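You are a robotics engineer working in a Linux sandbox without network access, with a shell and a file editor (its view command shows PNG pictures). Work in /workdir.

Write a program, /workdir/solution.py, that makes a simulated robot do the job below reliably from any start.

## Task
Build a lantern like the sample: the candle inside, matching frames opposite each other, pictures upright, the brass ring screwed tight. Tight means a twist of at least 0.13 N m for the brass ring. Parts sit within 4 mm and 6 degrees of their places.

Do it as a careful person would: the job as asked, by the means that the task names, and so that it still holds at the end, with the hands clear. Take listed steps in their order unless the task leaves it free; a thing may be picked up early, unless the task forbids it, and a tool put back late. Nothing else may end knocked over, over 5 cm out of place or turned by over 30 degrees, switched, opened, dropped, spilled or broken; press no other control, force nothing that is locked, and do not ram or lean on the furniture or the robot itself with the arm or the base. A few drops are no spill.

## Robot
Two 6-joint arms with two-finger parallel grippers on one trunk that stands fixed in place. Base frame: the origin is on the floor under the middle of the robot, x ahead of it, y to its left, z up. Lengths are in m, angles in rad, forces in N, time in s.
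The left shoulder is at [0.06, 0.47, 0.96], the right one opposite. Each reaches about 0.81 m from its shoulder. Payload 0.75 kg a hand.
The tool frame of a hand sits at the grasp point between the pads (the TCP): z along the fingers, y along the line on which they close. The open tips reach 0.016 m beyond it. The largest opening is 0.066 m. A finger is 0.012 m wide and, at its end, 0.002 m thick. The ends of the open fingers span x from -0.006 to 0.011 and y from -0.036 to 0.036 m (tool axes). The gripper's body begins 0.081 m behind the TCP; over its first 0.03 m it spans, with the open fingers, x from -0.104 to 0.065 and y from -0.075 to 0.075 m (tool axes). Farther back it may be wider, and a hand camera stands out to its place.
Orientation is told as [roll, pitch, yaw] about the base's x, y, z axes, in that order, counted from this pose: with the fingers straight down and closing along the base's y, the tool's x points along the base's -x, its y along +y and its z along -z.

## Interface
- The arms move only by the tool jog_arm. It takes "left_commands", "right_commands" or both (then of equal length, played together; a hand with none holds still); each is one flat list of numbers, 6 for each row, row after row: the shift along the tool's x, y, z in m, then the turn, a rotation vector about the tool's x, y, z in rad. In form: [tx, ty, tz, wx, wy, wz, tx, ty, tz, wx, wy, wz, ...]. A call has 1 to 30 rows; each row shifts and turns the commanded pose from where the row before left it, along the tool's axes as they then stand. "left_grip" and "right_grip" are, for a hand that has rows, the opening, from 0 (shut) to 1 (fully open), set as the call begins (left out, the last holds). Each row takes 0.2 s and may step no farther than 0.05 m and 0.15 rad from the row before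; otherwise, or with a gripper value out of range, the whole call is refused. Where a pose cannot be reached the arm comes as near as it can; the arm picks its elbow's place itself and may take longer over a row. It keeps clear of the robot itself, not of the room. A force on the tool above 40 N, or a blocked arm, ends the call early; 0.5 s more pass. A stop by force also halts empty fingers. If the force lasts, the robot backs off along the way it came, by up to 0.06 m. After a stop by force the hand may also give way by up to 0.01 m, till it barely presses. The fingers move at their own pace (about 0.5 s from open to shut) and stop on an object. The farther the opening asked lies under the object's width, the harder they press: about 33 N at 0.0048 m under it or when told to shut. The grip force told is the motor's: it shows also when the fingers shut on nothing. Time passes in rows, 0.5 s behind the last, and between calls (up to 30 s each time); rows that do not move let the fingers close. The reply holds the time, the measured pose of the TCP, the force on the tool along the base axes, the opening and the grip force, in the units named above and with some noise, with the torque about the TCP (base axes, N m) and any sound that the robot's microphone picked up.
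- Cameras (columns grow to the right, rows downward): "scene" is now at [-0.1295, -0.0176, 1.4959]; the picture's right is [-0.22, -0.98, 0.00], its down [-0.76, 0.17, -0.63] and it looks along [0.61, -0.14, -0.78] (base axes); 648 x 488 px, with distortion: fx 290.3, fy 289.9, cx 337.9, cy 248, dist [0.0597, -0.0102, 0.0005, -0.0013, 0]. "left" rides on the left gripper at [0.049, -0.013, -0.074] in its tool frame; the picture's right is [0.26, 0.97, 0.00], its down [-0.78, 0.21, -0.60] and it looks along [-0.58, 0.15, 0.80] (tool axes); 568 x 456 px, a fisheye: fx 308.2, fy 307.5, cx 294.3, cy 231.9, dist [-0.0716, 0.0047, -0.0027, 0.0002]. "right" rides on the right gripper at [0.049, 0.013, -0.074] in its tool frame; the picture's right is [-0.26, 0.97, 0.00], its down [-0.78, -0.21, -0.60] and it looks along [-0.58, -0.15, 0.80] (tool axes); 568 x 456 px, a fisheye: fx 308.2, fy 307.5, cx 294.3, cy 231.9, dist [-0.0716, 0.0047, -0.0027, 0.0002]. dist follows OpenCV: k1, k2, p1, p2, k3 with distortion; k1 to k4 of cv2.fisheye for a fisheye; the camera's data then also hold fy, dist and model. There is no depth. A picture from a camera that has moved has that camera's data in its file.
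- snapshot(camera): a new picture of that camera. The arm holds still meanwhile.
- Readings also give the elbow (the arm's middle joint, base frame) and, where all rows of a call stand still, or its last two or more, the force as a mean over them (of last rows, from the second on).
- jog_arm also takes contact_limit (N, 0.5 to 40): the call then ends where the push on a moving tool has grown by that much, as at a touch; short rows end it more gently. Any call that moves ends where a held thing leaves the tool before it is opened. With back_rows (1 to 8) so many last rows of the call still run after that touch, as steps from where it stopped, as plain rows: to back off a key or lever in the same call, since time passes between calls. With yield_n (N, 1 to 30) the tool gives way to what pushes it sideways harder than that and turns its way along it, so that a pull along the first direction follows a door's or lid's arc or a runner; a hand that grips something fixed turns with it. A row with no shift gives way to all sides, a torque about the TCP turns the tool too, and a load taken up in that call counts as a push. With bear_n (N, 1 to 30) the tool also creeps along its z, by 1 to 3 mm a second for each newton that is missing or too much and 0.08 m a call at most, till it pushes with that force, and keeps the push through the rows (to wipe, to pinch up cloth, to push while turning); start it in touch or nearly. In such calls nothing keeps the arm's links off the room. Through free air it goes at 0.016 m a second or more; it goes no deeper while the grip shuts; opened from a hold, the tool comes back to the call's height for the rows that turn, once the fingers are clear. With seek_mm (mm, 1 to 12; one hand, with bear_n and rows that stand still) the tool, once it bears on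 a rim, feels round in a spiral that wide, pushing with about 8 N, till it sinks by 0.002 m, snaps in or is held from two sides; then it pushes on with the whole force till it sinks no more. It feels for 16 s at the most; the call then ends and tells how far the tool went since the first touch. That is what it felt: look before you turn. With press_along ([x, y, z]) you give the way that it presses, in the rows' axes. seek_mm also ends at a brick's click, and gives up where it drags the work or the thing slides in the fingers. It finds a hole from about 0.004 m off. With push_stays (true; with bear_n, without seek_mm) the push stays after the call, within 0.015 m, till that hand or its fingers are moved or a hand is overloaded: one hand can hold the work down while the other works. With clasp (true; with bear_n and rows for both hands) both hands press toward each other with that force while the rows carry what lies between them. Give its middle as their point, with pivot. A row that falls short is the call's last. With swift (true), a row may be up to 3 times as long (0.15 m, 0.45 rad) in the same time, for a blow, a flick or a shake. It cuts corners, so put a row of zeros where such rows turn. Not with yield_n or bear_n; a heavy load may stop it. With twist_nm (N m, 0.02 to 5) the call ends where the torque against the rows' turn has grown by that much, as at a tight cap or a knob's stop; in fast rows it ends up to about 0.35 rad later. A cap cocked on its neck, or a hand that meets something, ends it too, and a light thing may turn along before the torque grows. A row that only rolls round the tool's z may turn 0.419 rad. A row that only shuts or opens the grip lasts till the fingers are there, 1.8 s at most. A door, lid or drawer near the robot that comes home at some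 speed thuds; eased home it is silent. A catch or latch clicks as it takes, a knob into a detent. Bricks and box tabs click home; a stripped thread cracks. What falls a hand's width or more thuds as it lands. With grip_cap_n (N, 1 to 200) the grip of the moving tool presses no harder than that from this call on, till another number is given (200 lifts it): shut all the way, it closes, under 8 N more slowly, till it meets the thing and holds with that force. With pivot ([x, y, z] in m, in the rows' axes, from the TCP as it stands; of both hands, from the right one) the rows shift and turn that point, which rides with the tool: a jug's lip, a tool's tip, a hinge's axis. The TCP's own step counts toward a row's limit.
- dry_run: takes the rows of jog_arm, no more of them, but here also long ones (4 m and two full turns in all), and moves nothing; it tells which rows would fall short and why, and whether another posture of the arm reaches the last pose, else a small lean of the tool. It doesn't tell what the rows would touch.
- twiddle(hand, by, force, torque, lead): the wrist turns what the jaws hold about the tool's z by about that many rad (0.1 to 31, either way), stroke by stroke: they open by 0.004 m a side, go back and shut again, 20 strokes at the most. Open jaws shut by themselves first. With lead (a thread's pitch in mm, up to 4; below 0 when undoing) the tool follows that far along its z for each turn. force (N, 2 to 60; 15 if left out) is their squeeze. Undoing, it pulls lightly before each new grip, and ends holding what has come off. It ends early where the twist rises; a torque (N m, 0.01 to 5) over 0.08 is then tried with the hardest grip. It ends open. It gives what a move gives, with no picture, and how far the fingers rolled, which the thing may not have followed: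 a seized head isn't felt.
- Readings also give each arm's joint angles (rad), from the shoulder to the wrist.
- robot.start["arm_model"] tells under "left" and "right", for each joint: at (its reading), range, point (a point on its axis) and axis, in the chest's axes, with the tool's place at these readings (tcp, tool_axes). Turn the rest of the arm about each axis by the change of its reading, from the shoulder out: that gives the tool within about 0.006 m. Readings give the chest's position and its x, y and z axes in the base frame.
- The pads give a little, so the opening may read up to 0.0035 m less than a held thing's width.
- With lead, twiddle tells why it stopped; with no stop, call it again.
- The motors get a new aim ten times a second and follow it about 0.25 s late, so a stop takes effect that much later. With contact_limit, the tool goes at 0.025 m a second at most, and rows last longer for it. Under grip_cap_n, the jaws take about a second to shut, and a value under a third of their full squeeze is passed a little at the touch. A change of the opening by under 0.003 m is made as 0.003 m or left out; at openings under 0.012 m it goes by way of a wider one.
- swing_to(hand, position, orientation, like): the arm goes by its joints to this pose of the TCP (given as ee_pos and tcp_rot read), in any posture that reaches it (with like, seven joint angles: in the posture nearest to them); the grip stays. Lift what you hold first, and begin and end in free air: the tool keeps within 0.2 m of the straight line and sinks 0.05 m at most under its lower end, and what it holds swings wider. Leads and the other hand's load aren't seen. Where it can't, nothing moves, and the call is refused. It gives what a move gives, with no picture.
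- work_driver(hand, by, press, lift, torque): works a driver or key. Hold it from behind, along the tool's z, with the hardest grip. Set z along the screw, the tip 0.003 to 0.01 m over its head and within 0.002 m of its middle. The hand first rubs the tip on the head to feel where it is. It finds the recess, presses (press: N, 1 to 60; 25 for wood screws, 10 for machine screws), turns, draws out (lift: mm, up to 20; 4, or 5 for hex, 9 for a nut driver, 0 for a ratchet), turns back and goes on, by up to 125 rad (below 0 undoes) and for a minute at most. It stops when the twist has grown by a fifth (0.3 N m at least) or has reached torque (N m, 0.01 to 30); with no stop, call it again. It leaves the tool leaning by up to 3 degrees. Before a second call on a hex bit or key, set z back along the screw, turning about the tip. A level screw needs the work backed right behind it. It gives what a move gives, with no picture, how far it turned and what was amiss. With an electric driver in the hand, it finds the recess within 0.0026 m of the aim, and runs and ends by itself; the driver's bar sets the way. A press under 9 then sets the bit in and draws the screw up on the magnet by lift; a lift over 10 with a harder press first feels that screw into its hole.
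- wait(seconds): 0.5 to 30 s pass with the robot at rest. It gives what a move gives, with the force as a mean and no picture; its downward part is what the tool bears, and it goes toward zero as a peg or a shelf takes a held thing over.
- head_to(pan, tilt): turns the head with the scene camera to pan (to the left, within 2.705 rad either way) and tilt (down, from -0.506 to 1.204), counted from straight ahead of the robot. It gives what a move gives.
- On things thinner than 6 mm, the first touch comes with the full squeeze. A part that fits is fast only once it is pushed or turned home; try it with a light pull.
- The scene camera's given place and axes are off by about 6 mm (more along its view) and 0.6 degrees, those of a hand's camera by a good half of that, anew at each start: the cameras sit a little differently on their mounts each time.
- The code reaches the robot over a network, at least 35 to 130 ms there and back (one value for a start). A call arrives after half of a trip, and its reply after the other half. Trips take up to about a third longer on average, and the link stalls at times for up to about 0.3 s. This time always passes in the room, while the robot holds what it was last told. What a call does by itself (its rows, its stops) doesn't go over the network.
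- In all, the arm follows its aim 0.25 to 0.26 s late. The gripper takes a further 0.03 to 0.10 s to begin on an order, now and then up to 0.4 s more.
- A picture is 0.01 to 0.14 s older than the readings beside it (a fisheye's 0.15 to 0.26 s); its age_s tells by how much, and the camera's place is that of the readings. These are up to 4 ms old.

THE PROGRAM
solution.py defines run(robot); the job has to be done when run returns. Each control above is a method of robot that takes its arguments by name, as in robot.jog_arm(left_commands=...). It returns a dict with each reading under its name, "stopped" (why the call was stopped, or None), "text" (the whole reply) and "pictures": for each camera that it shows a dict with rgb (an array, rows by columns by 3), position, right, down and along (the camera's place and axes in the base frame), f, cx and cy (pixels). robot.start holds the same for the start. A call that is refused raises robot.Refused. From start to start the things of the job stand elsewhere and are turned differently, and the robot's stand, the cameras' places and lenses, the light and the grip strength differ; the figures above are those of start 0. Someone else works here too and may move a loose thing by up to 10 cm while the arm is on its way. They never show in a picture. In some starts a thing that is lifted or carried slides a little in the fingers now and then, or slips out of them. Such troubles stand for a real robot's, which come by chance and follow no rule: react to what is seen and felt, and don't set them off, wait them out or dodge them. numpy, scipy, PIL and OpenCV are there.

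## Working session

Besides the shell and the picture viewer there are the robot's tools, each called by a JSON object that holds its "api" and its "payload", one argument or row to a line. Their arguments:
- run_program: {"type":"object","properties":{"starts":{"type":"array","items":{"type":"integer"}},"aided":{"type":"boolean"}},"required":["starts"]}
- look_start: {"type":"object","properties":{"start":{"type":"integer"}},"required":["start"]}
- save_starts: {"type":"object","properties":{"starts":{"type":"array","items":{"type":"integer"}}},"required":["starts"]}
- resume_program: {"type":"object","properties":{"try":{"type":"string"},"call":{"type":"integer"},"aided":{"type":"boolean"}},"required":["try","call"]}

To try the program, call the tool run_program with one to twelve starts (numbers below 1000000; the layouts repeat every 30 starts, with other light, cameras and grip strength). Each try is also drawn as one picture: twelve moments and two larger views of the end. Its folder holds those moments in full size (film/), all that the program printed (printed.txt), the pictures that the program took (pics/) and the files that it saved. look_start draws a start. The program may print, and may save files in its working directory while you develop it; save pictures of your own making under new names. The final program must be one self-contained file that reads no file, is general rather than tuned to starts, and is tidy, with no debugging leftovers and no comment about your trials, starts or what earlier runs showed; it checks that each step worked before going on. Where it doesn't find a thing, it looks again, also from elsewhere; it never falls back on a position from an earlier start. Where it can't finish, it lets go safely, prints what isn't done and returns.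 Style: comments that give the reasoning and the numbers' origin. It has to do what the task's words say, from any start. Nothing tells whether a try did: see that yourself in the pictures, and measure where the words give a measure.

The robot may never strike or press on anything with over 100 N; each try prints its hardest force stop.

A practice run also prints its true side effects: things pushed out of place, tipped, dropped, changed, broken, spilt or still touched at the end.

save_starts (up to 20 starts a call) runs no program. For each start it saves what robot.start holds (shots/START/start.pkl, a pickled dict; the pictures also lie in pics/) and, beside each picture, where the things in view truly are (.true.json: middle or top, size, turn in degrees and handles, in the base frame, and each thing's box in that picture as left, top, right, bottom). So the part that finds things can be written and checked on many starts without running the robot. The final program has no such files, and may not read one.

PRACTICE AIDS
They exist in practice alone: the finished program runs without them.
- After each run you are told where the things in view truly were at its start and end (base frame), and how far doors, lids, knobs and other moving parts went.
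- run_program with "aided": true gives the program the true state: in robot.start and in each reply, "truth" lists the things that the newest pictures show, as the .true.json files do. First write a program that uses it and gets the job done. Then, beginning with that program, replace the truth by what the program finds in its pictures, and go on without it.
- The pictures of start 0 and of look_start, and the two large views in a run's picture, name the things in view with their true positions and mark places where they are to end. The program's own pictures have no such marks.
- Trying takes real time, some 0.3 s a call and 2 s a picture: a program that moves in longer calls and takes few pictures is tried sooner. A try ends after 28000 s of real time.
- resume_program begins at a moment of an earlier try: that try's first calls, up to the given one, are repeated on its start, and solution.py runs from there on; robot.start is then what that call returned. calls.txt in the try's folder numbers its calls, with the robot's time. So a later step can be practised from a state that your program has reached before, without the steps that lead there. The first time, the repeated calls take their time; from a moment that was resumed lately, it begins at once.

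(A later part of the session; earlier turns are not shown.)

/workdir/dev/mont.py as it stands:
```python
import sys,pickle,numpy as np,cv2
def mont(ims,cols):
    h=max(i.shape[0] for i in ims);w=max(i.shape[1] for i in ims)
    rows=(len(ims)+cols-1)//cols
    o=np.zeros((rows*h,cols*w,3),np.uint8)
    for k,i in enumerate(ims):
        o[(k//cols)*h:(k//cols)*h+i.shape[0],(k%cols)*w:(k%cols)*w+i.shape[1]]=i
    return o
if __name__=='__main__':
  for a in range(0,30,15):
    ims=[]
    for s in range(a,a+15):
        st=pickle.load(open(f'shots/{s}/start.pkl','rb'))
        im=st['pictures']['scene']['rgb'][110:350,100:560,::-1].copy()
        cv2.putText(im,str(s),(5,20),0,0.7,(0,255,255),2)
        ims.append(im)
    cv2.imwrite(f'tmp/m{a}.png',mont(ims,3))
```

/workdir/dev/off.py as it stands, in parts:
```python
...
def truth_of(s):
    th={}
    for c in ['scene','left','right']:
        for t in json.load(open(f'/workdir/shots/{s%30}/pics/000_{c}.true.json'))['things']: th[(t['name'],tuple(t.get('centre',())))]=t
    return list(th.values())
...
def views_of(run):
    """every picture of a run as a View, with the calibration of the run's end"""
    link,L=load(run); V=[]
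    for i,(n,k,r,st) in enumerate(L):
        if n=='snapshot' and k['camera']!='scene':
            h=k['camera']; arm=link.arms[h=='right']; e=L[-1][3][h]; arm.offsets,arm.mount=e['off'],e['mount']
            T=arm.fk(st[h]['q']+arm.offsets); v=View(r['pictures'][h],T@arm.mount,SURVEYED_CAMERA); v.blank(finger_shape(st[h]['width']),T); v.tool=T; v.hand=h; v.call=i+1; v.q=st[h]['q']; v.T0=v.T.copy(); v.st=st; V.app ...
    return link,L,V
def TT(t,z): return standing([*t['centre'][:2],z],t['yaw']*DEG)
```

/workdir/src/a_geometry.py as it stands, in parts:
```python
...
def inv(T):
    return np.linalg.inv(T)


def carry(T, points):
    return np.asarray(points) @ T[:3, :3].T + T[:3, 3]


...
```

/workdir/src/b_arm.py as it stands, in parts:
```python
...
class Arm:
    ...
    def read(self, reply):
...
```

```bash
cd /workdir; cat src/e_survey.py src/f_cell.py src/g_job.py
```

```text
# ------------------------------------------------------------- calibration

def doubt(across, up, lean, yaw):
    """A doubt from millimetres and degrees."""
    return np.array([across * MM, across * MM, up * MM,
                     lean * DEG, lean * DEG, yaw * DEG])


ON_TABLE = doubt(10, 0.3, 0.1, 8)
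FIXED = doubt(0.01, 0.01, 0.01, 0.01)
RAW_CAMERA = doubt(20, 20, 4, 4)        # "2 to 6 degrees" off the readings
SURVEYED_CAMERA = doubt(0.8, 0.8, 0.2, 0.2)


class Survey:
    """Finds each arm's joint offsets and camera mount from pictures of the
    lantern's base, whose many sharp edges fix the camera's pose to about
    0.1 mm. Those 12 numbers an arm explain it to about 0.4 mm."""

    def __init__(self, arms):
        self.arms = arms
        self.places = []        # x, y and yaw, for each place the base has had
        self.sights = []
        self.found = np.zeros((len(arms), 12))

    def new_place(self, T):
        self.places.append([T[0, 3], T[1, 3], heading(T[:, 0])])

    def base(self, places=None, index=-1):
        x, y, yaw = (self.places if places is None else places)[index]
        return standing((x, y, TABLE), yaw)

    def add(self, arm, q, camera_in_base, cov):
        left_over = np.diag(doubt(0.4, 0.4, 0.1, 0.1) ** 2)
        whiten = np.linalg.inv(np.linalg.cholesky(cov + left_over))
        self.sights.append((self.arms.index(arm), q, len(self.places) - 1,
                            inv(camera_in_base), whiten))
        spread = np.r_[[0.03] * 6, doubt(4, 4, 0.5, 0.5)]

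        def residuals(x):
            found, places = x[:24].reshape(2, 12), x[24:].reshape(-1, 3)
            parts = [(found / spread).ravel()]
            for a, q, place, back, whiten in self.sights:
                camera = (self.arms[a].fk(q + found[a, :6])
                          @ self.arms[a].told_mount @ twist(found[a, 6:]))
                parts.append(whiten @ twist_of(
                    back @ inv(self.base(places, place)) @ camera))
            return np.concatenate(parts)

        best = least_squares(residuals, np.r_[self.found.ravel(),
                                              np.ravel(self.places)],
                             loss='soft_l1', f_scale=3, x_scale=0.01,
                             ftol=1e-3, max_nfev=8)
        self.found = best.x[:24].reshape(2, 12)
        self.places = best.x[24:].reshape(-1, 3).tolist()
        self.residuals = best.fun[24:].reshape(-1, 6)
        for arm, found in zip(self.arms, self.found):
            arm.goal = arm.fk(arm.ik(arm.goal) - arm.offsets + found[:6])
            arm.offsets = found[:6]
            arm.mount = arm.told_mount @ twist(found[6:])


# ---------------------------------------------------- getting about, looking
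TRAVEL_GAP = 0.025      # a travelling tool strays by up to 15 mm
BACK = shift(z=-0.05)   # from a grip to where the fingers are clear of it
PLATFORM = Body('platform', Shape().solid(box(0.3, 1.2, 0.7, 0.835, 0.025)),
                np.eye(4))      # the robot's own stand


class Cell:
    """The two arms and what is known of the things on the table."""

    def __init__(self, robot):
        self.link = Link(robot)
        self.left, self.right = self.link.arms
        self.survey = Survey(self.link.arms)
        self.things = []

    def other(self, arm):
        return self.right if arm is self.left else self.left

    def rest(self, *but):
        return [thing for thing in self.things if thing not in but]

    def obstacles(self, arm):
        other = self.other(arm)
        return (self.rest(arm.load, other.load) + other.bodies(other.goal)
                + [PLATFORM])

    @staticmethod
    def room(arm, T, obstacles, width=None):
        """The least gap between an arm, at a pose, and its surroundings."""
        bodies = arm.bodies(T, width)
        return min([body.gap(thing) for body in bodies for thing in obstacles]
                   + [(carry(body.T, body.shape.dots)[:, 2] - TABLE).min()
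                      for body in bodies])

    def route(self, arm, start, goal):
        """The simplest way from start to goal that keeps its distance:
        straight, over the top, or round one side. Near an end that is itself
        close to something, it may only draw away."""
        obstacles = self.obstacles(arm)
        ends = [(T[:3, 3], self.room(arm, T, obstacles)) for T in (start, goal)]
        across = np.cross(Z, level(heading(goal[:3, 3] - start[:3, 3])))
        ways = [[goal]]
        for aside in (0, 0.06, -0.06, 0.12, -0.12):
            for z in max(start[2, 3], goal[2, 3]) + np.arange(0, 0.25, 0.03):
                a, b = (arm.raised(T, z - T[2, 3]) for T in (start, goal))
                bend = [arm.raised(shift(*aside * across) @ T, 0) for T in (a, b)]
                ways.append([a, *(bend if aside else []), b, goal])
        for gap, some in ((TRAVEL_GAP, ways[:10]), (0.6 * TRAVEL_GAP, ways)):
            for way in some:
                poses = arm.path(start, way)
                if poses and all(
                        self.room(arm, T, obstacles) > min([gap] + [
                            room - 2 * MM + 0.1 * norm(T[:3, 3] - place)
                            for place, room in ends]) for T in poses):
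                    return way
        return None

    def travel(self, arm, goal):
        way = self.route(arm, arm.goal, goal)
        if way is None:
            raise Trouble(f'the {arm.hand} arm finds no free way')
        arm.trim[:] = 0
        arm.move(*way)

    @staticmethod
    def home(arm):
        """Where an arm waits, above and beside the work."""
        side = np.sign(arm.shoulder[1])
        return pointing((0.3, 0.34 * side, 1.08), -0.5 * side, 0)

    def viewpoint(self, arm, target, distance, azimuth, slant, roll=0,
                  keep_off=()):
        """A free pose in reach whose camera looks at a point from about that
        distance, towards that azimuth and slanted that much from the plumb.
        The point then shows over the gap between the fingers, 16 degrees off
        their line; the camera sits 7 degrees to one side of that gap."""
        obstacles = self.obstacles(arm)
        changes = itertools.product(range(14), range(-8, 15), range(-4, 5))
        for farther, flatter, round_ in sorted(
                changes, key=lambda c: c[0] + abs(c[1]) + 2 * abs(c[2])):
            angle = np.clip(slant + 3 * DEG * flatter, 0, 80 * DEG)
            way = azimuth + 10 * DEG * round_
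            T = (pointing((0, 0, 0), way, angle) @ turn(roll * Z)
                 @ turn(16 * DEG * Y) @ turn(-7 * DEG * np.sign(arm.mount[1, 3]) * X))
            sight = level(way) * np.sin(angle) - Z * np.cos(angle)
            T[:3, 3] = (target - (distance + 0.015 * farther) * sight
                        - T[:3, :3] @ arm.mount[:3, 3])
            if (arm.reaches(T, 0.015)
                    and self.room(arm, T, obstacles) > TRAVEL_GAP
                    and all(body.gap(kept) > 2 * TRAVEL_GAP
                            for body in arm.bodies(T) for kept in keep_off)):
                return T
        raise Trouble(f'the {arm.hand} arm finds no place to look from')

    def snapshot(self, arm, camera_doubt=SURVEYED_CAMERA):
        """A View from where the hand is. A picture is up to 0.26 s old, so
        the arm rests first."""
        self.link.call('wait', seconds=0.5)
        picture = self.link.call('snapshot', camera=arm.hand)['pictures']
        view = View(picture[arm.hand], arm.tool() @ arm.mount, camera_doubt)
        fingers = Body('fingers', finger_shape(arm.width + 2 * MM), arm.tool())
        if arm.load:
            view.near = [fingers]
        else:
            view.blank(fingers.shape, fingers.T)
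        other = self.other(arm)
        for body in other.bodies(other.tool())[:2]:
            if norm(body.T[:3, 3] - view.T[:3, 3]) < 0.6:
                view.blank(body.shape, body.T)
        return view

    def grasp_for(self, arm, thing, grips, turns, target, lift, width):
        """The first of the grips (tool poses in the thing's axes) that can
        both take a thing and set it down, each with a straight lift. It may
        be taken and set down in any of the turns that leave it the same.
        Returns the grip, the thing's pose and the target, so turned."""
        obstacles = self.rest(thing) + [PLATFORM]

        def easiest(pose, grip, lift):
            for T in sorted((pose @ turned @ grip for turned in turns),
                            key=lambda T: norm(arm.ik(T)[[3, 5]])):
                if (all(arm.reaches(U, 8 * MM)
                        for U in (T, T @ BACK, arm.above(T, lift)))
                        and all(self.room(arm, U, obstacles, width) > 4 * MM
                                for U in (T, T @ BACK))):
                    return T @ inv(grip)
            return None

        for grip in grips:
            start = easiest(thing.T, grip, 0.02)
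            end = None if start is None else easiest(target, grip, lift)
            if end is not None:
                return grip, start, end
        raise Trouble(f'the {arm.hand} hand cannot reach the {thing.name}')

# ------------------------------------------------------------------ the job
TRAY_FLOOR = 0.756
LOOSE = doubt(10, 3, 0.7, 8)    # a thing at rest, as one arm sees it
# The pads leave a held thing free only in their own plane, its x-z plane.
IN_HAND = np.r_[3 * MM, 1 * MM, 2 * MM, 0.4 * DEG, 2 * DEG, 0.4 * DEG]
OTHER_CAMERA = doubt(4, 4, 0.7, 0.7)
SURE = 0.5                      # true fits have support over 0.65, false 0.3
SMALL_TURNS = np.array([-6, 0, 6]) * DEG
# Distance, azimuth, slant and roll of the pictures that calibrate an arm.
SURVEY_VIEWS = [(0.25, 0, 10, 0), (0.22, 35, 35, 0), (0.22, -35, 35, 0),
                (0.25, 0, 45, 0), (0.22, 0, 20, 70), (0.22, 0, 20, -70)]


def tilted(point, azimuths=(0,)):
    """Grips at a point, from the upright one to those that reach farther."""
    return [pointing(point, azimuth, tilt * DEG) for azimuth in azimuths
            for tilt in (0, 10, 15, 20, 25, 30, 35, 40, 45, -20, -30, -40)]


class Job(Cell):

    def look_at(self, arm, point, distance, azimuth=0, slant=20, roll=0,
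                camera_doubt=FIXED):
        """Take a View of a point. Angles are in degrees, the azimuth counted
        from the way out from the shoulder."""
        self.travel(arm, self.viewpoint(
            arm, point, distance, heading(point - arm.shoulder) + azimuth * DEG,
            slant * DEG, roll * DEG))
        return self.snapshot(arm, camera_doubt)

    def first_sight(self, arm):
        base = self.base
        view = self.look_at(arm, base.T[:3, 3], 0.38, camera_doubt=RAW_CAMERA)
        base.doubt = FIXED
        cov = find([view], base, 0.16, np.arange(0, 90, 6) * DEG)
        NOTE('first', base.support, base.seen, base.T[:3, 3])
        if not self.survey.places:
            self.survey.new_place(base.T)
        base.T = min((base.T @ quarter for quarter in QUARTERS), key=lambda T:
                     norm(twist_of(inv(self.survey.base()) @ T)[3:]))
        self.survey.add(arm, arm.q, inv(base.T) @ view.T, cov[6:, 6:])
        base.T = self.survey.base()

    def calibrate(self, arm):
        base = self.base
        self.first_sight(arm)
        for place in SURVEY_VIEWS:
            view = self.look_at(arm, carry(base.T, BASE_HIGH * Z), *place,
                                RAW_CAMERA)
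            cov = find([view], base, 0.04, SMALL_TURNS)
            NOTE('calib', round(base.support, 2), base.seen)
            self.survey.add(arm, arm.q, inv(base.T) @ view.T, cov[6:, 6:])
            base.T = self.survey.base()

    def rack(self):
        """The parts that still stand in the board, as one body."""
        rack = Body('rack', Shape(), self.board.T, LOOSE)
        for part, place in self.stock.items():
            rack.shape.add(part.shape, place)
        return rack

    def set_rack(self, T):
        self.board.T = T

    def find_rack(self):
        arm = self.left
        self.board = Body('board', BOARD, standing(
            self.base.T[:3, 3] + 0.24 * Y, -np.pi / 2))
        self.stock = self.board.riders = {Body('post', POST, None): T for T in POST_PLACES}
        for colour, T in zip(['white'] * 2 + ['green'] * 2, FRAME_PLACES):
            self.stock[Body(colour + ' frame', FRAMES[colour], None)] = T
        rack = self.rack()
        view = self.look_at(arm, rack.T[:3, 3] + 0.06 * Z, 0.33)
        find([view], rack, 0.08, np.arange(-16, 17, 4) * DEG)
        NOTE('rack', rack.support, rack.seen, rack.T[:3, 3])
        self.set_rack(rack.T)
        self.things += [*self.stock, self.board]

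    def measure(self, arm, thing, thing_doubt=LOOSE, span=0.012):
        view = self.snapshot(arm, FIXED)
        was = thing.T
        if thing in self.stock:
            # A post alone shows its turn only to 4 degrees, enough to wedge
            # it in its hole. The row of parts shows it to a tenth of that.
            rack = self.rack()
            find([view], rack, span, SMALL_TURNS[1:2], self.rest(*self.stock))
            self.set_rack(rack.T)
            thing.doubt = doubt(1, 0.3, 0.3, 0.1)
            NOTE('rack', round(rack.support, 2), rack.seen)
            fit([view], [thing], self.rest(thing), 4)
        else:
            thing.doubt = thing_doubt
            find([view], thing, span, SMALL_TURNS, self.rest(thing))
        NOTE('measure', thing.name, round(thing.support, 2), thing.seen,
             twist_of(inv(was) @ thing.T) * 1e3)

    def take(self, arm, thing, grip, opening):
        """Come down on a thing with open jaws, and shut them on it."""
        arm.grip(opening)
        self.travel(arm, thing.T @ grip @ BACK)
        self.measure(arm, thing)
        arm.glide([thing.T @ grip @ shift(z=-back) for back in (0.03, 0.01, 0)])
        NOTE('take miss', arm.miss() * 1e3)
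        arm.grip(0)
        # The jaws bring the thing to their middle and square it to them.
        off = twist_of(inv(thing.T @ grip) @ arm.tool()) * [1, 0, 1, 0, 1, 0]
        arm.load, arm.hold = thing, inv(grip @ twist(off))
        NOTE('width', arm.width, arm.squeeze)

    def release(self, arm, opening):
        thing = arm.load
        thing.T = arm.tool() @ arm.hold
        arm.grip(opening)
        arm.load = None
        arm.goal = arm.tool()
        arm.move(arm.goal @ BACK, step=0.012)

    def bring_base(self):
        arm, base = self.right, self.base
        front = carry(self.board.T, BOARD.dots)[:, 0].min()
        spot = Body('spot', BASE, standing(
            (front + 0.04, self.board.T[1, 3] - 0.25, TABLE), 0))
        while spot.gap(self.board) > 0.012:
            spot.T = shift(y=2 * MM) @ spot.T
        grips = sorted(tilted((0, 0.031, 0.034), (0, np.pi)),
                       key=lambda T: T[2, 2])
        grip, base.T, end = self.grasp_for(arm, base, grips, QUARTERS, spot.T,
                                           0.06, 0.032)
        self.take(arm, base, grip, 0.032)
        end = min((end @ quarter for quarter in QUARTERS if arm.reaches(end @ quarter @ grip, 8 * MM)), key=lambda T: norm(twist_of(inv(base.T) @ T)[3:]))
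        arm.move(shift(z=3 * MM) @ arm.goal, shift(z=3 * MM) @ end @ grip,
                 end @ grip, step=0.01)
        self.release(arm, 0.032)
        self.measure(arm, base)
        base.T = min((base.T @ quarter for quarter in QUARTERS),
                     key=lambda T: abs(heading(T[:, 0])))

    def watch(self, arm, target, low):
        """Bring the other hand's camera to where it sees a target, clear of
        an arm that will come down to the pose `low`."""
        other = self.other(arm)
        self.travel(other, self.viewpoint(
            other, target, 0.27, heading(target - other.shoulder), 45 * DEG, 0,
            arm.bodies(arm.goal) + arm.bodies(low) + arm.bodies(low @ BACK)))

    def sight(self, arm, part, part_doubt):
        """Find a part and the base as both hands see them, in this arm's
        terms. The other arm's terms differ by up to 5 mm, so its camera is
        first placed by the base."""
        base = self.base
        own = self.snapshot(arm, FIXED)
        side = self.snapshot(self.other(arm), OTHER_CAMERA)
        was = part.T, base.T, side.T
        base.doubt, part.doubt = FIXED, part_doubt
        find([side], base, 0.012, [0], self.rest(base))
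        side.T, base.T = was[1] @ inv(base.T) @ side.T, was[1]
        base.doubt = LOOSE
        for reach in (10, 5):
            fit([own, side], [part, base], self.rest(part, base), reach)
        NOTE('sight', round(part.support, 2), part.seen, twist_of(inv(was[0]) @ part.T) * 1e3, round(base.support, 2), base.seen, twist_of(inv(was[1]) @ base.T) * 1e3, twist_of(inv(was[2]) @ side.T) * 1e3)

    def sight_load(self, arm):
        arm.load.T = arm.tool() @ arm.hold
        self.sight(arm, arm.load, IN_HAND)
        arm.hold = inv(arm.tool()) @ arm.load.T

    def insert(self, arm, place, deep, lift):
        """Set the load into its hole, whose floor is at `place` on the base."""
        def pose(height):
            return (self.base.T @ place @ shift(z=deep + height)
                    @ inv(arm.hold))

        def foot():
            return twist_of(inv(self.base.T @ place @ shift(z=deep))
                            @ arm.tool() @ arm.hold)

        self.travel(arm, arm.above(pose(-deep), lift))
        self.watch(arm, carry(self.base.T @ place, 0.05 * Z), pose(-deep))
        self.sight_load(arm)
        arm.glide([arm.above(pose(-deep), deep + h) for h in
                   np.r_[np.arange(lift - deep - 0.01, 0.025, -0.03), 0.018]], arm.hold)
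        for peck in range(8):
            self.sight_load(arm)
            aside = shift(*0.12 * MM * peck * level(2.4 * peck))
            arm.glide([aside @ pose(h * MM) for h in (12, 7, 3)], arm.hold)
            NOTE('hover', foot() * 1e3)
            arm.move(aside @ pose(-4 * MM), step=1 * MM, rest=1)
            NOTE('try', peck, foot() * 1e3)
            if foot()[2] < -1.2 * MM:
                arm.move(pose(-deep / 2 - 2 * MM), step=2 * MM, rest=1)
                NOTE('half', foot() * 1e3)
            if foot()[2] < -3.5 * MM:
                arm.move(pose(-deep - 2 * MM), step=2 * MM, rest=1)
                NOTE('down', foot() * 1e3)
            if foot()[2] < 4 * MM - deep:
                return
            arm.move(pose(0.018), step=0.006)
        raise Trouble('does not go in')

    def mount(self, part, place, deep, lift, grips, turns, opening, arms):
        for grip in grips:
            for arm in arms:
                try:
                    _, part.T, end = self.grasp_for(
                        arm, part, [grip], turns, self.base.T @ place, lift, opening)
                    break
                except Trouble:
                    pass
            else:
                continue
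            break
        else:
            raise Trouble('no grasp')
        NOTE('=====', part.name, arm.hand, 'tilt', round(np.arccos(-grip[2, 2]) / DEG), grip[0, 3])
        place = inv(self.base.T) @ end
        other = self.other(arm)
        if norm(other.goal[:3, 3] - self.home(other)[:3, 3]) > 0.02:
            self.travel(other, self.home(other))
        self.stock[part] = inv(self.board.T) @ part.T
        self.take(arm, part, grip, opening)
        self.stock.pop(part, None)
        start = arm.goal
        arm.move(shift(z=0.02) @ start, step=0.005)
        NOTE('lifted', (arm.tool() - arm.goal)[:3, 3] * 1e3, arm.force)
        self.insert(arm, place, deep, lift)
        self.release(arm, opening)
        part.T = self.base.T @ place
        self.sight(arm, part, doubt(2, 2, 1, 0.5))
        NOTE('final', twist_of(inv(self.base.T @ place) @ part.T) * 1e3)
        self.base.riders[part] = place
```

```bash
cd /workdir; cat dev/e9.py dev/dbg.py dev/off.py dev/mk.sh dev/dry.py dev/fake.py dev/dryall.sh dev/m.py dev/summ.py; ls runs
```

```text
def run(robot):
    job=Job(robot); l,r=job.left,job.right
    try:
        for a in (l,r): a.swing(job.home(a))
        job.base=Body('base',BASE,standing((.42,-.04,TABLE),0))
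        unknown=Body('unknown',Shape().solid(box(1,2,.7,.875,.7)),np.eye(4)); job.things=[unknown]
        for a in (r,l):
            job.calibrate(a)
            if a is l: job.find_rack()
            else:
                job.things.append(Body('sample',Shape().solid(box(.6,.4,.7,1.01,.45,-.65)),np.eye(4)))
                for dy,d,az,sl in ((-.28,.36,0,20),(-.42,.45,0,15),(-.17,.25,-30,30)): job.look_at(r,job.base.T[:3,3]+dy*Y,d,az,sl)
            job.travel(a,job.home(a))
        job.things.remove(unknown); job.things.append(job.base); base=job.base
        job.bring_base()
        FG=[pointing((-g,0,.104),0,t*DEG) for t,g in ((0,0),(10,0),(15,0),(20,0),(20,.01),(25,.01),(25,.02),(30,.02),(35,.02),(35,.028),(40,.028),(45,.028))]
        parts=list(job.stock); z=BASE_HIGH-HOLE_DEEP
        for part,q in zip(parts[:4],(3,2,0,1)):
            job.mount(part,QUARTERS[q]@shift(.05,.05,z),HOLE_DEEP,.05,tilted((0,0,.104)),QUARTERS,.04,(l,r))
        for part,q in zip([parts[k] for k in (6,5,4,7)],(3,0,2,1)):
            job.mount(part,QUARTERS[q]@shift(0,.05,z),HOLE_DEEP,.128,FG,QUARTERS[::2],.034,(l,r))
    except Trouble as e: print('TROUBLE',e); NOTE('TROUBLE',e)
    finally: save_log(robot)

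# ---- development logging (not part of the final program)
import pickle, time
np.set_printoptions(precision=2, suppress=True, linewidth=170)
LOG = []
CELL = []
_init = Cell.__init__
def _init2(self, robot): _init(self, robot); CELL.append(self)
Cell.__init__ = _init2
_notes = open('notes.txt', 'w')
def NOTE(*a):
    print(f'[{len(LOG)}]', *a, file=_notes, flush=True)
_call = Link.call
def _logged(self, name, **k):
    r = _call(self, name, **k)
    st = {a.hand: dict(q=a.q.copy(), aim=a.aim.copy(), goal=a.goal.copy(), tool=a.tool(), hold=a.hold.copy(), off=a.offsets.copy(), mount=a.mount.copy(), width=a.width, trim=a.trim.copy(), way=a.way.copy()) for a in self.arms}
    if name == 'snapshot' and CELL: st['things'] = [(t.name, t.T.copy(), [a.hand for a in self.arms if a.load is t]) for t in CELL[0].things]
    LOG.append((name, k, r, st))
    if r.get('stopped') or 'out of reach' in r['text'] or 'sound' in r['text'] or 'heard' in r['text']:
        NOTE('  !!', name, [l for l in r['text'].split('\n') if not l.startswith(('left_', 'right_', 'chest', 'head', 'time'))])
    return r
Link.call = _logged
def save_log(robot):
    pickle.dump((robot.start, LOG), open('log.pkl', 'wb'))
_travel = Cell.travel
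def _travel_logged(self, arm, goal):
    try: _travel(self, arm, goal)
    except Trouble:
        obs = self.obstacles(arm)
        def worst(T):
            g, a, b = min((b.gap(o), b.name, o.name) for b in arm.bodies(T) for o in obs); return f'{g*1e3:.0f}:{a}-{b}'
        NOTE('no way', arm.hand, arm.goal[:3, 3], arm.ik(arm.goal), worst(arm.goal), '->', goal[:3, 3], arm.ik(goal), worst(goal))
        for z in max(arm.goal[2, 3], goal[2, 3]) + np.array([0, .06, .12]):
            way = [arm.raised(T, z - T[2, 3]) for T in (arm.goal, goal)]
            P = arm.path(arm.goal, way + [goal])
            NOTE('   ', P and [worst(T) for T in P][::2])
        raise
Cell.travel = _travel_logged
# offline helpers: loads the production code
import glob, pickle, sys, time, json
sys.path.insert(0,'/workdir/dev')
for f in sorted(glob.glob('/workdir/src/[a-z]_*.py')): exec(compile(open(f).read(), f, 'exec'))
from mont import mont
np.set_printoptions(precision=2, suppress=True, linewidth=170)
class Fake:
    def __init__(s, st): s.start=st
def load(run):
    st,L=pickle.load(open(f'/workdir/runs/{run}/log.pkl','rb')); return Link(Fake(st)),L
def draw(view, bodies, others=(), scale=2, crop=None, gamma=1):
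    im=(255*((view.rgb-6).clip(0,255)/255)**gamma).astype(np.uint8)[...,::-1].copy()
    e=cv2.morphologyEx(view.free,cv2.MORPH_GRADIENT,np.ones((2,2)))>0; im[e]=(255,0,255)
    im=cv2.resize(im,None,fx=scale,fy=scale,interpolation=cv2.INTER_CUBIC); U=[]
    for b in bodies:
        P,u,n,c=view.outline(b.shape,b.T,[o for o in (*bodies,*others) if o is not b]); U.append(u)
        for p in u: cv2.circle(im,tuple(int(v) for v in ((p+.5)*scale-.5)*16),int(max(10,5*scale)),(255,255,0),-1,cv2.LINE_AA,4)
    if crop:
        U=np.vstack(U); c=((U.min(0)+U.max(0))/2*scale).astype(int); h=crop//2
        im=cv2.copyMakeBorder(im,crop,crop,crop,crop,0); c=c.clip(0,int(568*scale))+crop; im=im[c[1]-h:c[1]+h,c[0]-h:c[0]+h]
    return im
def truth_of(s):
    th={}
    for c in ['scene','left','right']:
        for t in json.load(open(f'/workdir/shots/{s%30}/pics/000_{c}.true.json'))['things']: th[(t['name'],tuple(t.get('centre',())))]=t
    return list(th.values())
def one(s,name): return [t for t in truth_of(s) if t['name']==name][0]
def mkview(arm,p,dbt=None,width=.066):
    q=arm.ik(camera_pose(p)@inv(arm.told_mount)); T=arm.fk(q+arm.offsets)
    v=View(p,T@arm.mount,SURVEYED_CAMERA if dbt is None else dbt); v.blank(finger_shape(width),T); v.q=q; v.tool=T
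    return v
def calib008(s,verbose=False):
    link,L=load(f'008_start{s}'); t=one(s,'lantern base'); sv=Survey(link.arms)
    b=Body('base',BASE,standing([*t['centre'][:2],TABLE],t['yaw']*DEG),FIXED); V={}
    for h in ('right','left'):
        pics=[r['pictures'][h] for n,k,r,_ in L if n=='snapshot' and k['camera']==h]; arm=link.arms[h=='right']
        for p in pics[1:8]:
            v=mkview(arm,p,RAW_CAMERA); T0=v.T; cov=find([v],b,.04,np.array([-5,0,5])*DEG)
            if not sv.places: sv.new_place(b.T)
            t0=time.time(); sv.add(arm,v.q,inv(b.T)@v.T,cov[6:,6:]); b.T=sv.base()
            if verbose: print(h,f'{time.time()-t0:.2f}s',(b.T[:2,3]-t['centre'][:2])*1e3,np.sqrt(np.diag(cov))[6:]*1e3)
        V[h]=[mkview(arm,p) for p in pics]
    return link,L,sv,V
def views_of(run):
    """every picture of a run as a View, with the calibration of the run's end"""
    link,L=load(run); V=[]
    for i,(n,k,r,st) in enumerate(L):
        if n=='snapshot' and k['camera']!='scene':
            h=k['camera']; arm=link.arms[h=='right']; e=L[-1][3][h]; arm.offsets,arm.mount=e['off'],e['mount']
            T=arm.fk(st[h]['q']+arm.offsets); v=View(r['pictures'][h],T@arm.mount,SURVEYED_CAMERA); v.blank(finger_shape(st[h]['width']),T); v.tool=T; v.hand=h; v.call=i+1; v.q=st[h]['q']; v.T0=v.T.copy(); v.st=st; V.append(v)
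    return link,L,V
def TT(t,z): return standing([*t['centre'][:2],z],t['yaw']*DEG)
#!/bin/bash
# usage: mk.sh [extra files]  -> solution.py
cd /workdir; cat src/[a-z]_*.py "$@" > solution.py; python3 -m py_compile solution.py && wc -l solution.py
# dry run of solution.py on the kinematic fake, with vision replaced by the truth
import os,sys; sys.path.insert(0,'/workdir/dev'); os.makedirs(f'/workdir/tmp/dry{sys.argv[1]}',exist_ok=True); os.chdir(f'/workdir/tmp/dry{sys.argv[1]}')
exec(open('/workdir/dev/off.py').read()); import fake
for s in map(int,sys.argv[1:]):
    ns={}; exec(compile(open('/workdir/solution.py').read(),'solution.py','exec'),ns); seen=set()
    def find_(views,body,*a,**k):
        n={'base':'lantern base','rack':'slotted board','roof':'lantern roof'}.get(body.name)
        if n and n not in seen: seen.add(n); body.T=TT(one(s,n),.75) if s!=27 or n!='slotted board' else standing((.49,.2,.75),-1.57)
        body.support=1; body.seen=300; return np.eye(12)*1e-4
    ns['find']=find_; ns['fit']=lambda v,b,*a,**k: [find_(v,x) for x in b][0]
    ns['Arm'].band=lambda self,q:(np.zeros(6),np.zeros(6))
    t0=time.time(); R=fake.Robot(s,ns,None); ns['run'](R); print(s,'calls',R.n,round(time.time()-t0,1),' '.join(' '.join(l.split()[-4:]).replace('tilt ','') [0]+':'+'/'.join(l.split()[-2:]).replace('-0.0','').replace('/0.0','') for l in open(ns['_notes'].name) if '=====' in l))
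# an ideal kinematic stand-in for the robot, to catch plain bugs before a run
import pickle, numpy as np, sys, time
from scipy.spatial.transform import Rotation
class Robot:
    class Refused(Exception): pass
    def __init__(s, start, ns, truth=None):
        s.start=pickle.load(open(f'/workdir/shots/{start}/start.pkl','rb')); s.ns=ns
        s.start['truth']=truth; s.link=ns['Link'](s); s.T={a.hand:a.fk(a.q) for a in s.link.arms}; s.w={'left':.066,'right':.066}; s.n=0
    def reply(s):
        r=dict(s.start); r['pictures']={}; r['stopped']=None; r['text']=''
        for a in s.link.arms:
            q=a.ik(s.T[a.hand])*a.sense; r[a.hand+'_joint angles']=np.insert(q,2,0); r[a.hand+'_ee_pos']=s.T[a.hand][:3,3]; r[a.hand+'_gripper_width']=s.w[a.hand]
        s.n+=1; return r
    def swing_to(s,hand,position,orientation):
        T=np.eye(4); T[:3,:3]=Rotation.from_euler('xyz',orientation).as_matrix()@np.diag([-1,1,-1]); T[:3,3]=position; s.T[hand]=T; return s.reply()
    def jog_arm(s,**k):
        for h in s.T:
            for row in np.reshape(k.get(h+'_commands',[]),(-1,6)): s.T[h]=s.T[h]@s.ns['twist'](row)
            if h+'_grip' in k: s.w[h]=k[h+'_grip']*.066
        return s.reply()
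    def wait(s,seconds): return s.reply()
    def snapshot(s,camera): return dict(pictures={camera:s.start['pictures'][camera]},text='',stopped=None)
cd /workdir; (python3 dev/dry.py $(seq 0 14) > tmp/d1.txt 2>&1 & python3 dev/dry.py $(seq 15 29) > tmp/d2.txt 2>&1; wait); cat tmp/d1.txt tmp/d2.txt
#!/usr/bin/env python3
# usage: m.py out cols scale files...
import sys,cv2,os
sys.path.insert(0,'/workdir/dev')
from mont import mont
out,cols,sc=sys.argv[1],int(sys.argv[2]),float(sys.argv[3])
ims=[]
for f in sys.argv[4:]:
    im=cv2.imread(f); im=cv2.resize(im,None,fx=sc,fy=sc,interpolation=cv2.INTER_CUBIC if sc>1 else cv2.INTER_AREA)
    cv2.putText(im,os.path.basename(f)[:-4],(3,14),0,0.5,(0,255,255),1); ims.append(im)
cv2.imwrite(out,mont(ims,cols))
import json,pickle,numpy as np
def things(s):
    th={}
    for c in ['scene','left','right']:
        for t in json.load(open(f'shots/{s}/pics/000_{c}.true.json'))['things']:
            k=(t['name'],tuple(t.get('centre',())))
            if k not in th: th[k]=t
    return list(th.values())
if __name__=='__main__':
  names=set()
  for s in range(30):
    T=things(s)
    for t in T:
        if t['name'] not in names: names.add(t['name']); print(t)
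  for n in ['brass ring','cream candle','lantern base','lantern parts tray','lantern roof','slotted board']:
    print(n)
    for s in range(30):
        for t in things(s):
            if t['name']==n: print('  ',s,t['centre'],t['yaw'],t['tilt'],t['foot_top_z'] if n=='brass ring' else '',end=';')
    print()
003_start0
004_start0
005_start0
006_start0
007_start0
008_start0
008_start2
008_start3
008_start8
009_start0
009_start1
010_start10
010_start11
010_start5
010_start9
011_start10
011_start12
011_start3
011_start9
012_start13
012_start20
012_start4
012_start9
013_start13
013_start20
013_start4
013_start9
014_start12
014_start2
014_start28
014_start7
```

View /workdir/start0/pics/000_scene.png

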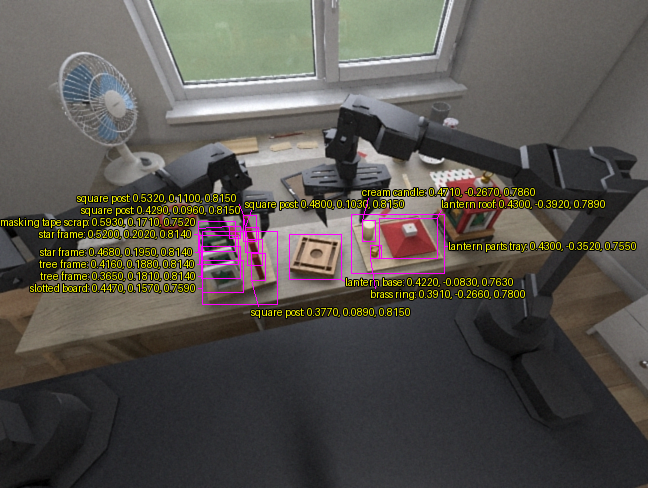

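```bash
cd /workdir; cat > tmp/t1.py <<'E'
exec(open('/workdir/dev/off.py').read())
ims=[]
for run in ['014_start7','014_start28','014_start12','014_start2']:
    link,L,V=views_of(run)
    for v in V[7:10]:
        ims.append((v.rgb-6).clip(0,255).astype(np.uint8)[...,::-1].copy())
cv2.imwrite('tmp/a.png',mont(ims,3))
for s in range(30):
    T={t['name']:t for t in truth_of(s)}
    b=np.array(T['lantern base']['centre']); tr=T['lantern parts tray']
    F=inv(TT(tr,0))
    def rel(n): return carry(F,T[n]['centre'])*1e3 if n in T else None
    print(s,'base',b[:2],'tray',(np.array(tr['centre'])-b)[:2]*1e3,tr['yaw'],'roof',rel('lantern roof')[:2],T['lantern roof']['yaw']-tr['yaw'],'candle',rel('cream candle')[:2],'ring',rel('brass ring'),T['brass ring']['tilt'],T['brass ring']['yaw'])
print(set(t['name'] for s in range(30) for t in truth_of(s)))
E
python3 tmp/t1.py
```

```text
0 base [ 0.42 -0.08] tray [   8. -269.] -91.0 roof [39.99  0.7 ] 0.0 candle [-85.7   39.51] ring [-85.31 -40.49 780.  ] 0 -91.0
1 base [ 0.35 -0.06] tray [ -16. -233.] -88.0 roof [40.05  0.6 ] 0.0 candle [-77.1   55.72] ring [-86.13 -31.01 764.  ] 104 -41.0
2 base [ 0.35 -0.1 ] tray [   3. -247.] -88.0 roof [40.05  0.6 ] 0.0 candle [-88.67  11.1 ] ring [-53.06 113.92 759.  ] 99 176.0
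3 base [ 0.31 -0.17] tray [  26. -236.] -89.0 roof [40.01  0.3 ] 0.0 candle [-87.89  64.54] ring [-81.88 -49.58 764.  ] 104 47.0
4 base [ 0.48 -0.1 ] tray [ -50. -253.] -89.0 roof [40.01  0.3 ] 0.0 candle [-85.31  40.49] ring [-109.26  -71.1   766.  ] 98 144.0
5 base [0.35 0.01] tray [ -31. -241.] -88.0 roof [40.05  0.6 ] 0.0 candle [-85.66  40.01] ring [-97.   -55.65 764.  ] 104 58.0
6 base [0.49 0.02] tray [   1. -308.] -89.0 roof [40.01  0.3 ] 0.0 candle [-85.32  39.5 ] ring [-84.72 -40.53 780.  ] 0 -89.0
7 base [ 0.42 -0.1 ] tray [   7. -260.] -89.0 roof [39.99 -0.7 ] 0.0 candle [-89.72  16.57] ring [-93.62  79.65 766.  ] 97 39.0
8 base [0.52 0.  ] tray [ -32. -273.] -84.0 roof [39.2 -0.1] 0.0 candle [-85.38  39.14] ring [-90.81 -31.68 764.  ] 104 -16.0
9 base [ 0.36 -0.05] tray [ -21. -237.] -92.0 roof [40.01  0.4 ] 0.0 candle [-85.45  40.04] ring [-85.66 -40.01 780.  ] 0 -92.0
10 base [ 0.49 -0.02] tray [ -71. -238.] -91.0 roof [40.01 -0.3 ] 0.0 candle [-82.05  59.58] ring [-89.6  -23.57 764.  ] 104 -133.0
11 base [ 0.38 -0.03] tray [  -5. -255.] -89.0 roof [40.01  0.3 ] 0.0 candle [-98.71  17.73] ring [-84.72 -40.53 780.  ] 0 -89.0
12 base [ 0.43 -0.09] tray [  11. -268.] -93.0 roof [40.05  0.1 ] 0.0 candle [-85.19  39.6 ] ring [-71.48 -11.76 764.  ] 104 133.0
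13 base [ 0.32 -0.06] tray [  28. -246.] -93.0 roof [40.05  0.1 ] 0.0 candle [-80.26   2.8 ] ring [-96.46 -70.14 764.  ] 104 135.0
14 base [0.48 0.04] tray [ -48. -246.] -90.0 roof [40.  0.] 0.0 candle [-78.   8.] ring [-85. -40. 780.] 0 -90.0
15 base [0.33 0.01] tray [  23. -254.] -88.0 roof [40.05  0.6 ] 0.0 candle [-72.4   18.54] ring [-84.45 -40.08 780.  ] 0 -88.0
16 base [ 0.37 -0.06] tray [ -26. -240.] -93.0 roof [40.1 -0.9] 0.0 candle [-84.19  39.65] ring [-97.35 -34.14 764.  ] 104 -83.0
17 base [ 0.34 -0.1 ] tray [   4. -261.] -87.0 roof [40.05 -0.1 ] 0.0 candle [-85.   40.5] ring [-105.22  -20.52  766.  ] 98 -163.0
18 base [0.34 0.05] tray [ -16. -271.] -87.0 roof [40.05 -0.1 ] 0.0 candle [-96.5   -6.96] ring [-86.18 -77.6  766.  ] 98 -49.0
19 base [0.36 0.08] tray [  -2. -335.] -93.0 roof [40.05  0.1 ] 0.0 candle [-82.09  18.73] ring [-65.61 -66.52 764.  ] 104 46.0
20 base [ 0.47 -0.06] tray [  17. -247.] -94.0 roof [40.11 -0.2 ] 0.0 candle [-71.13  28.11] ring [-92.14 -58.57 764.  ] 104 -99.0
21 base [ 0.35 -0.09] tray [  -8. -258.] -97.0 roof [39.32 -0.21] 0.0 candle [-68.83  60.06] ring [-85.79 -39.75 780.  ] 0 -97.0
22 base [ 0.47 -0.01] tray [  23. -245.] -89.0 roof [40.01  0.3 ] 0.0 candle [-85.32  39.5 ] ring [-77.31 -74.66 764.  ] 104 -165.0
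23 base [0.33 0.02] tray [   9. -229.] -88.0 roof [40.05  0.6 ] 0.0 candle [-84.66  39.98] ring [-84.45 -40.08 780.  ] 0 -88.0
24 base [0.4  0.02] tray [   6. -247.] -98.0 roof [40.31  0.62] 0.0 candle [-84.34  39.65] ring [-84.24 -40.11 780.  ] 0 -98.0
25 base [0.31 0.02] tray [  33. -253.] -90.0 roof [40.  0.] 0.0 candle [-85.  39.] ring [-85. -41. 780.] 0 -90.0
26 base [ 0.37 -0.01] tray [ -42. -259.] -88.0 roof [40.01 -0.4 ] 0.0 candle [-99.31  21.48] ring [-84.45 -40.08 780.  ] 0 -88.0
27 base [ 0.53 -0.  ] tray [ -38. -281.] -96.0 roof [39.31 -0.9 ] 0.0 candle [-93.63  58.53] ring [-85.27 -40.13 780.  ] 0 -96.0
28 base [0.34 0.01] tray [  16. -266.] -86.0 roof [40.04 -0.8 ] 0.0 candle [-98.5   24.93] ring [-138.44  -87.56  759.  ] 99 -93.0Traceback (most recent call last):
  File "/workdir/tmp/t1.py", line 10, in <module>
    b=np.array(T['lantern base']['centre']); tr=T['lantern parts tray']
                                                ~^^^^^^^^^^^^^^^^^^^^^^
KeyError: 'lantern parts tray'
```

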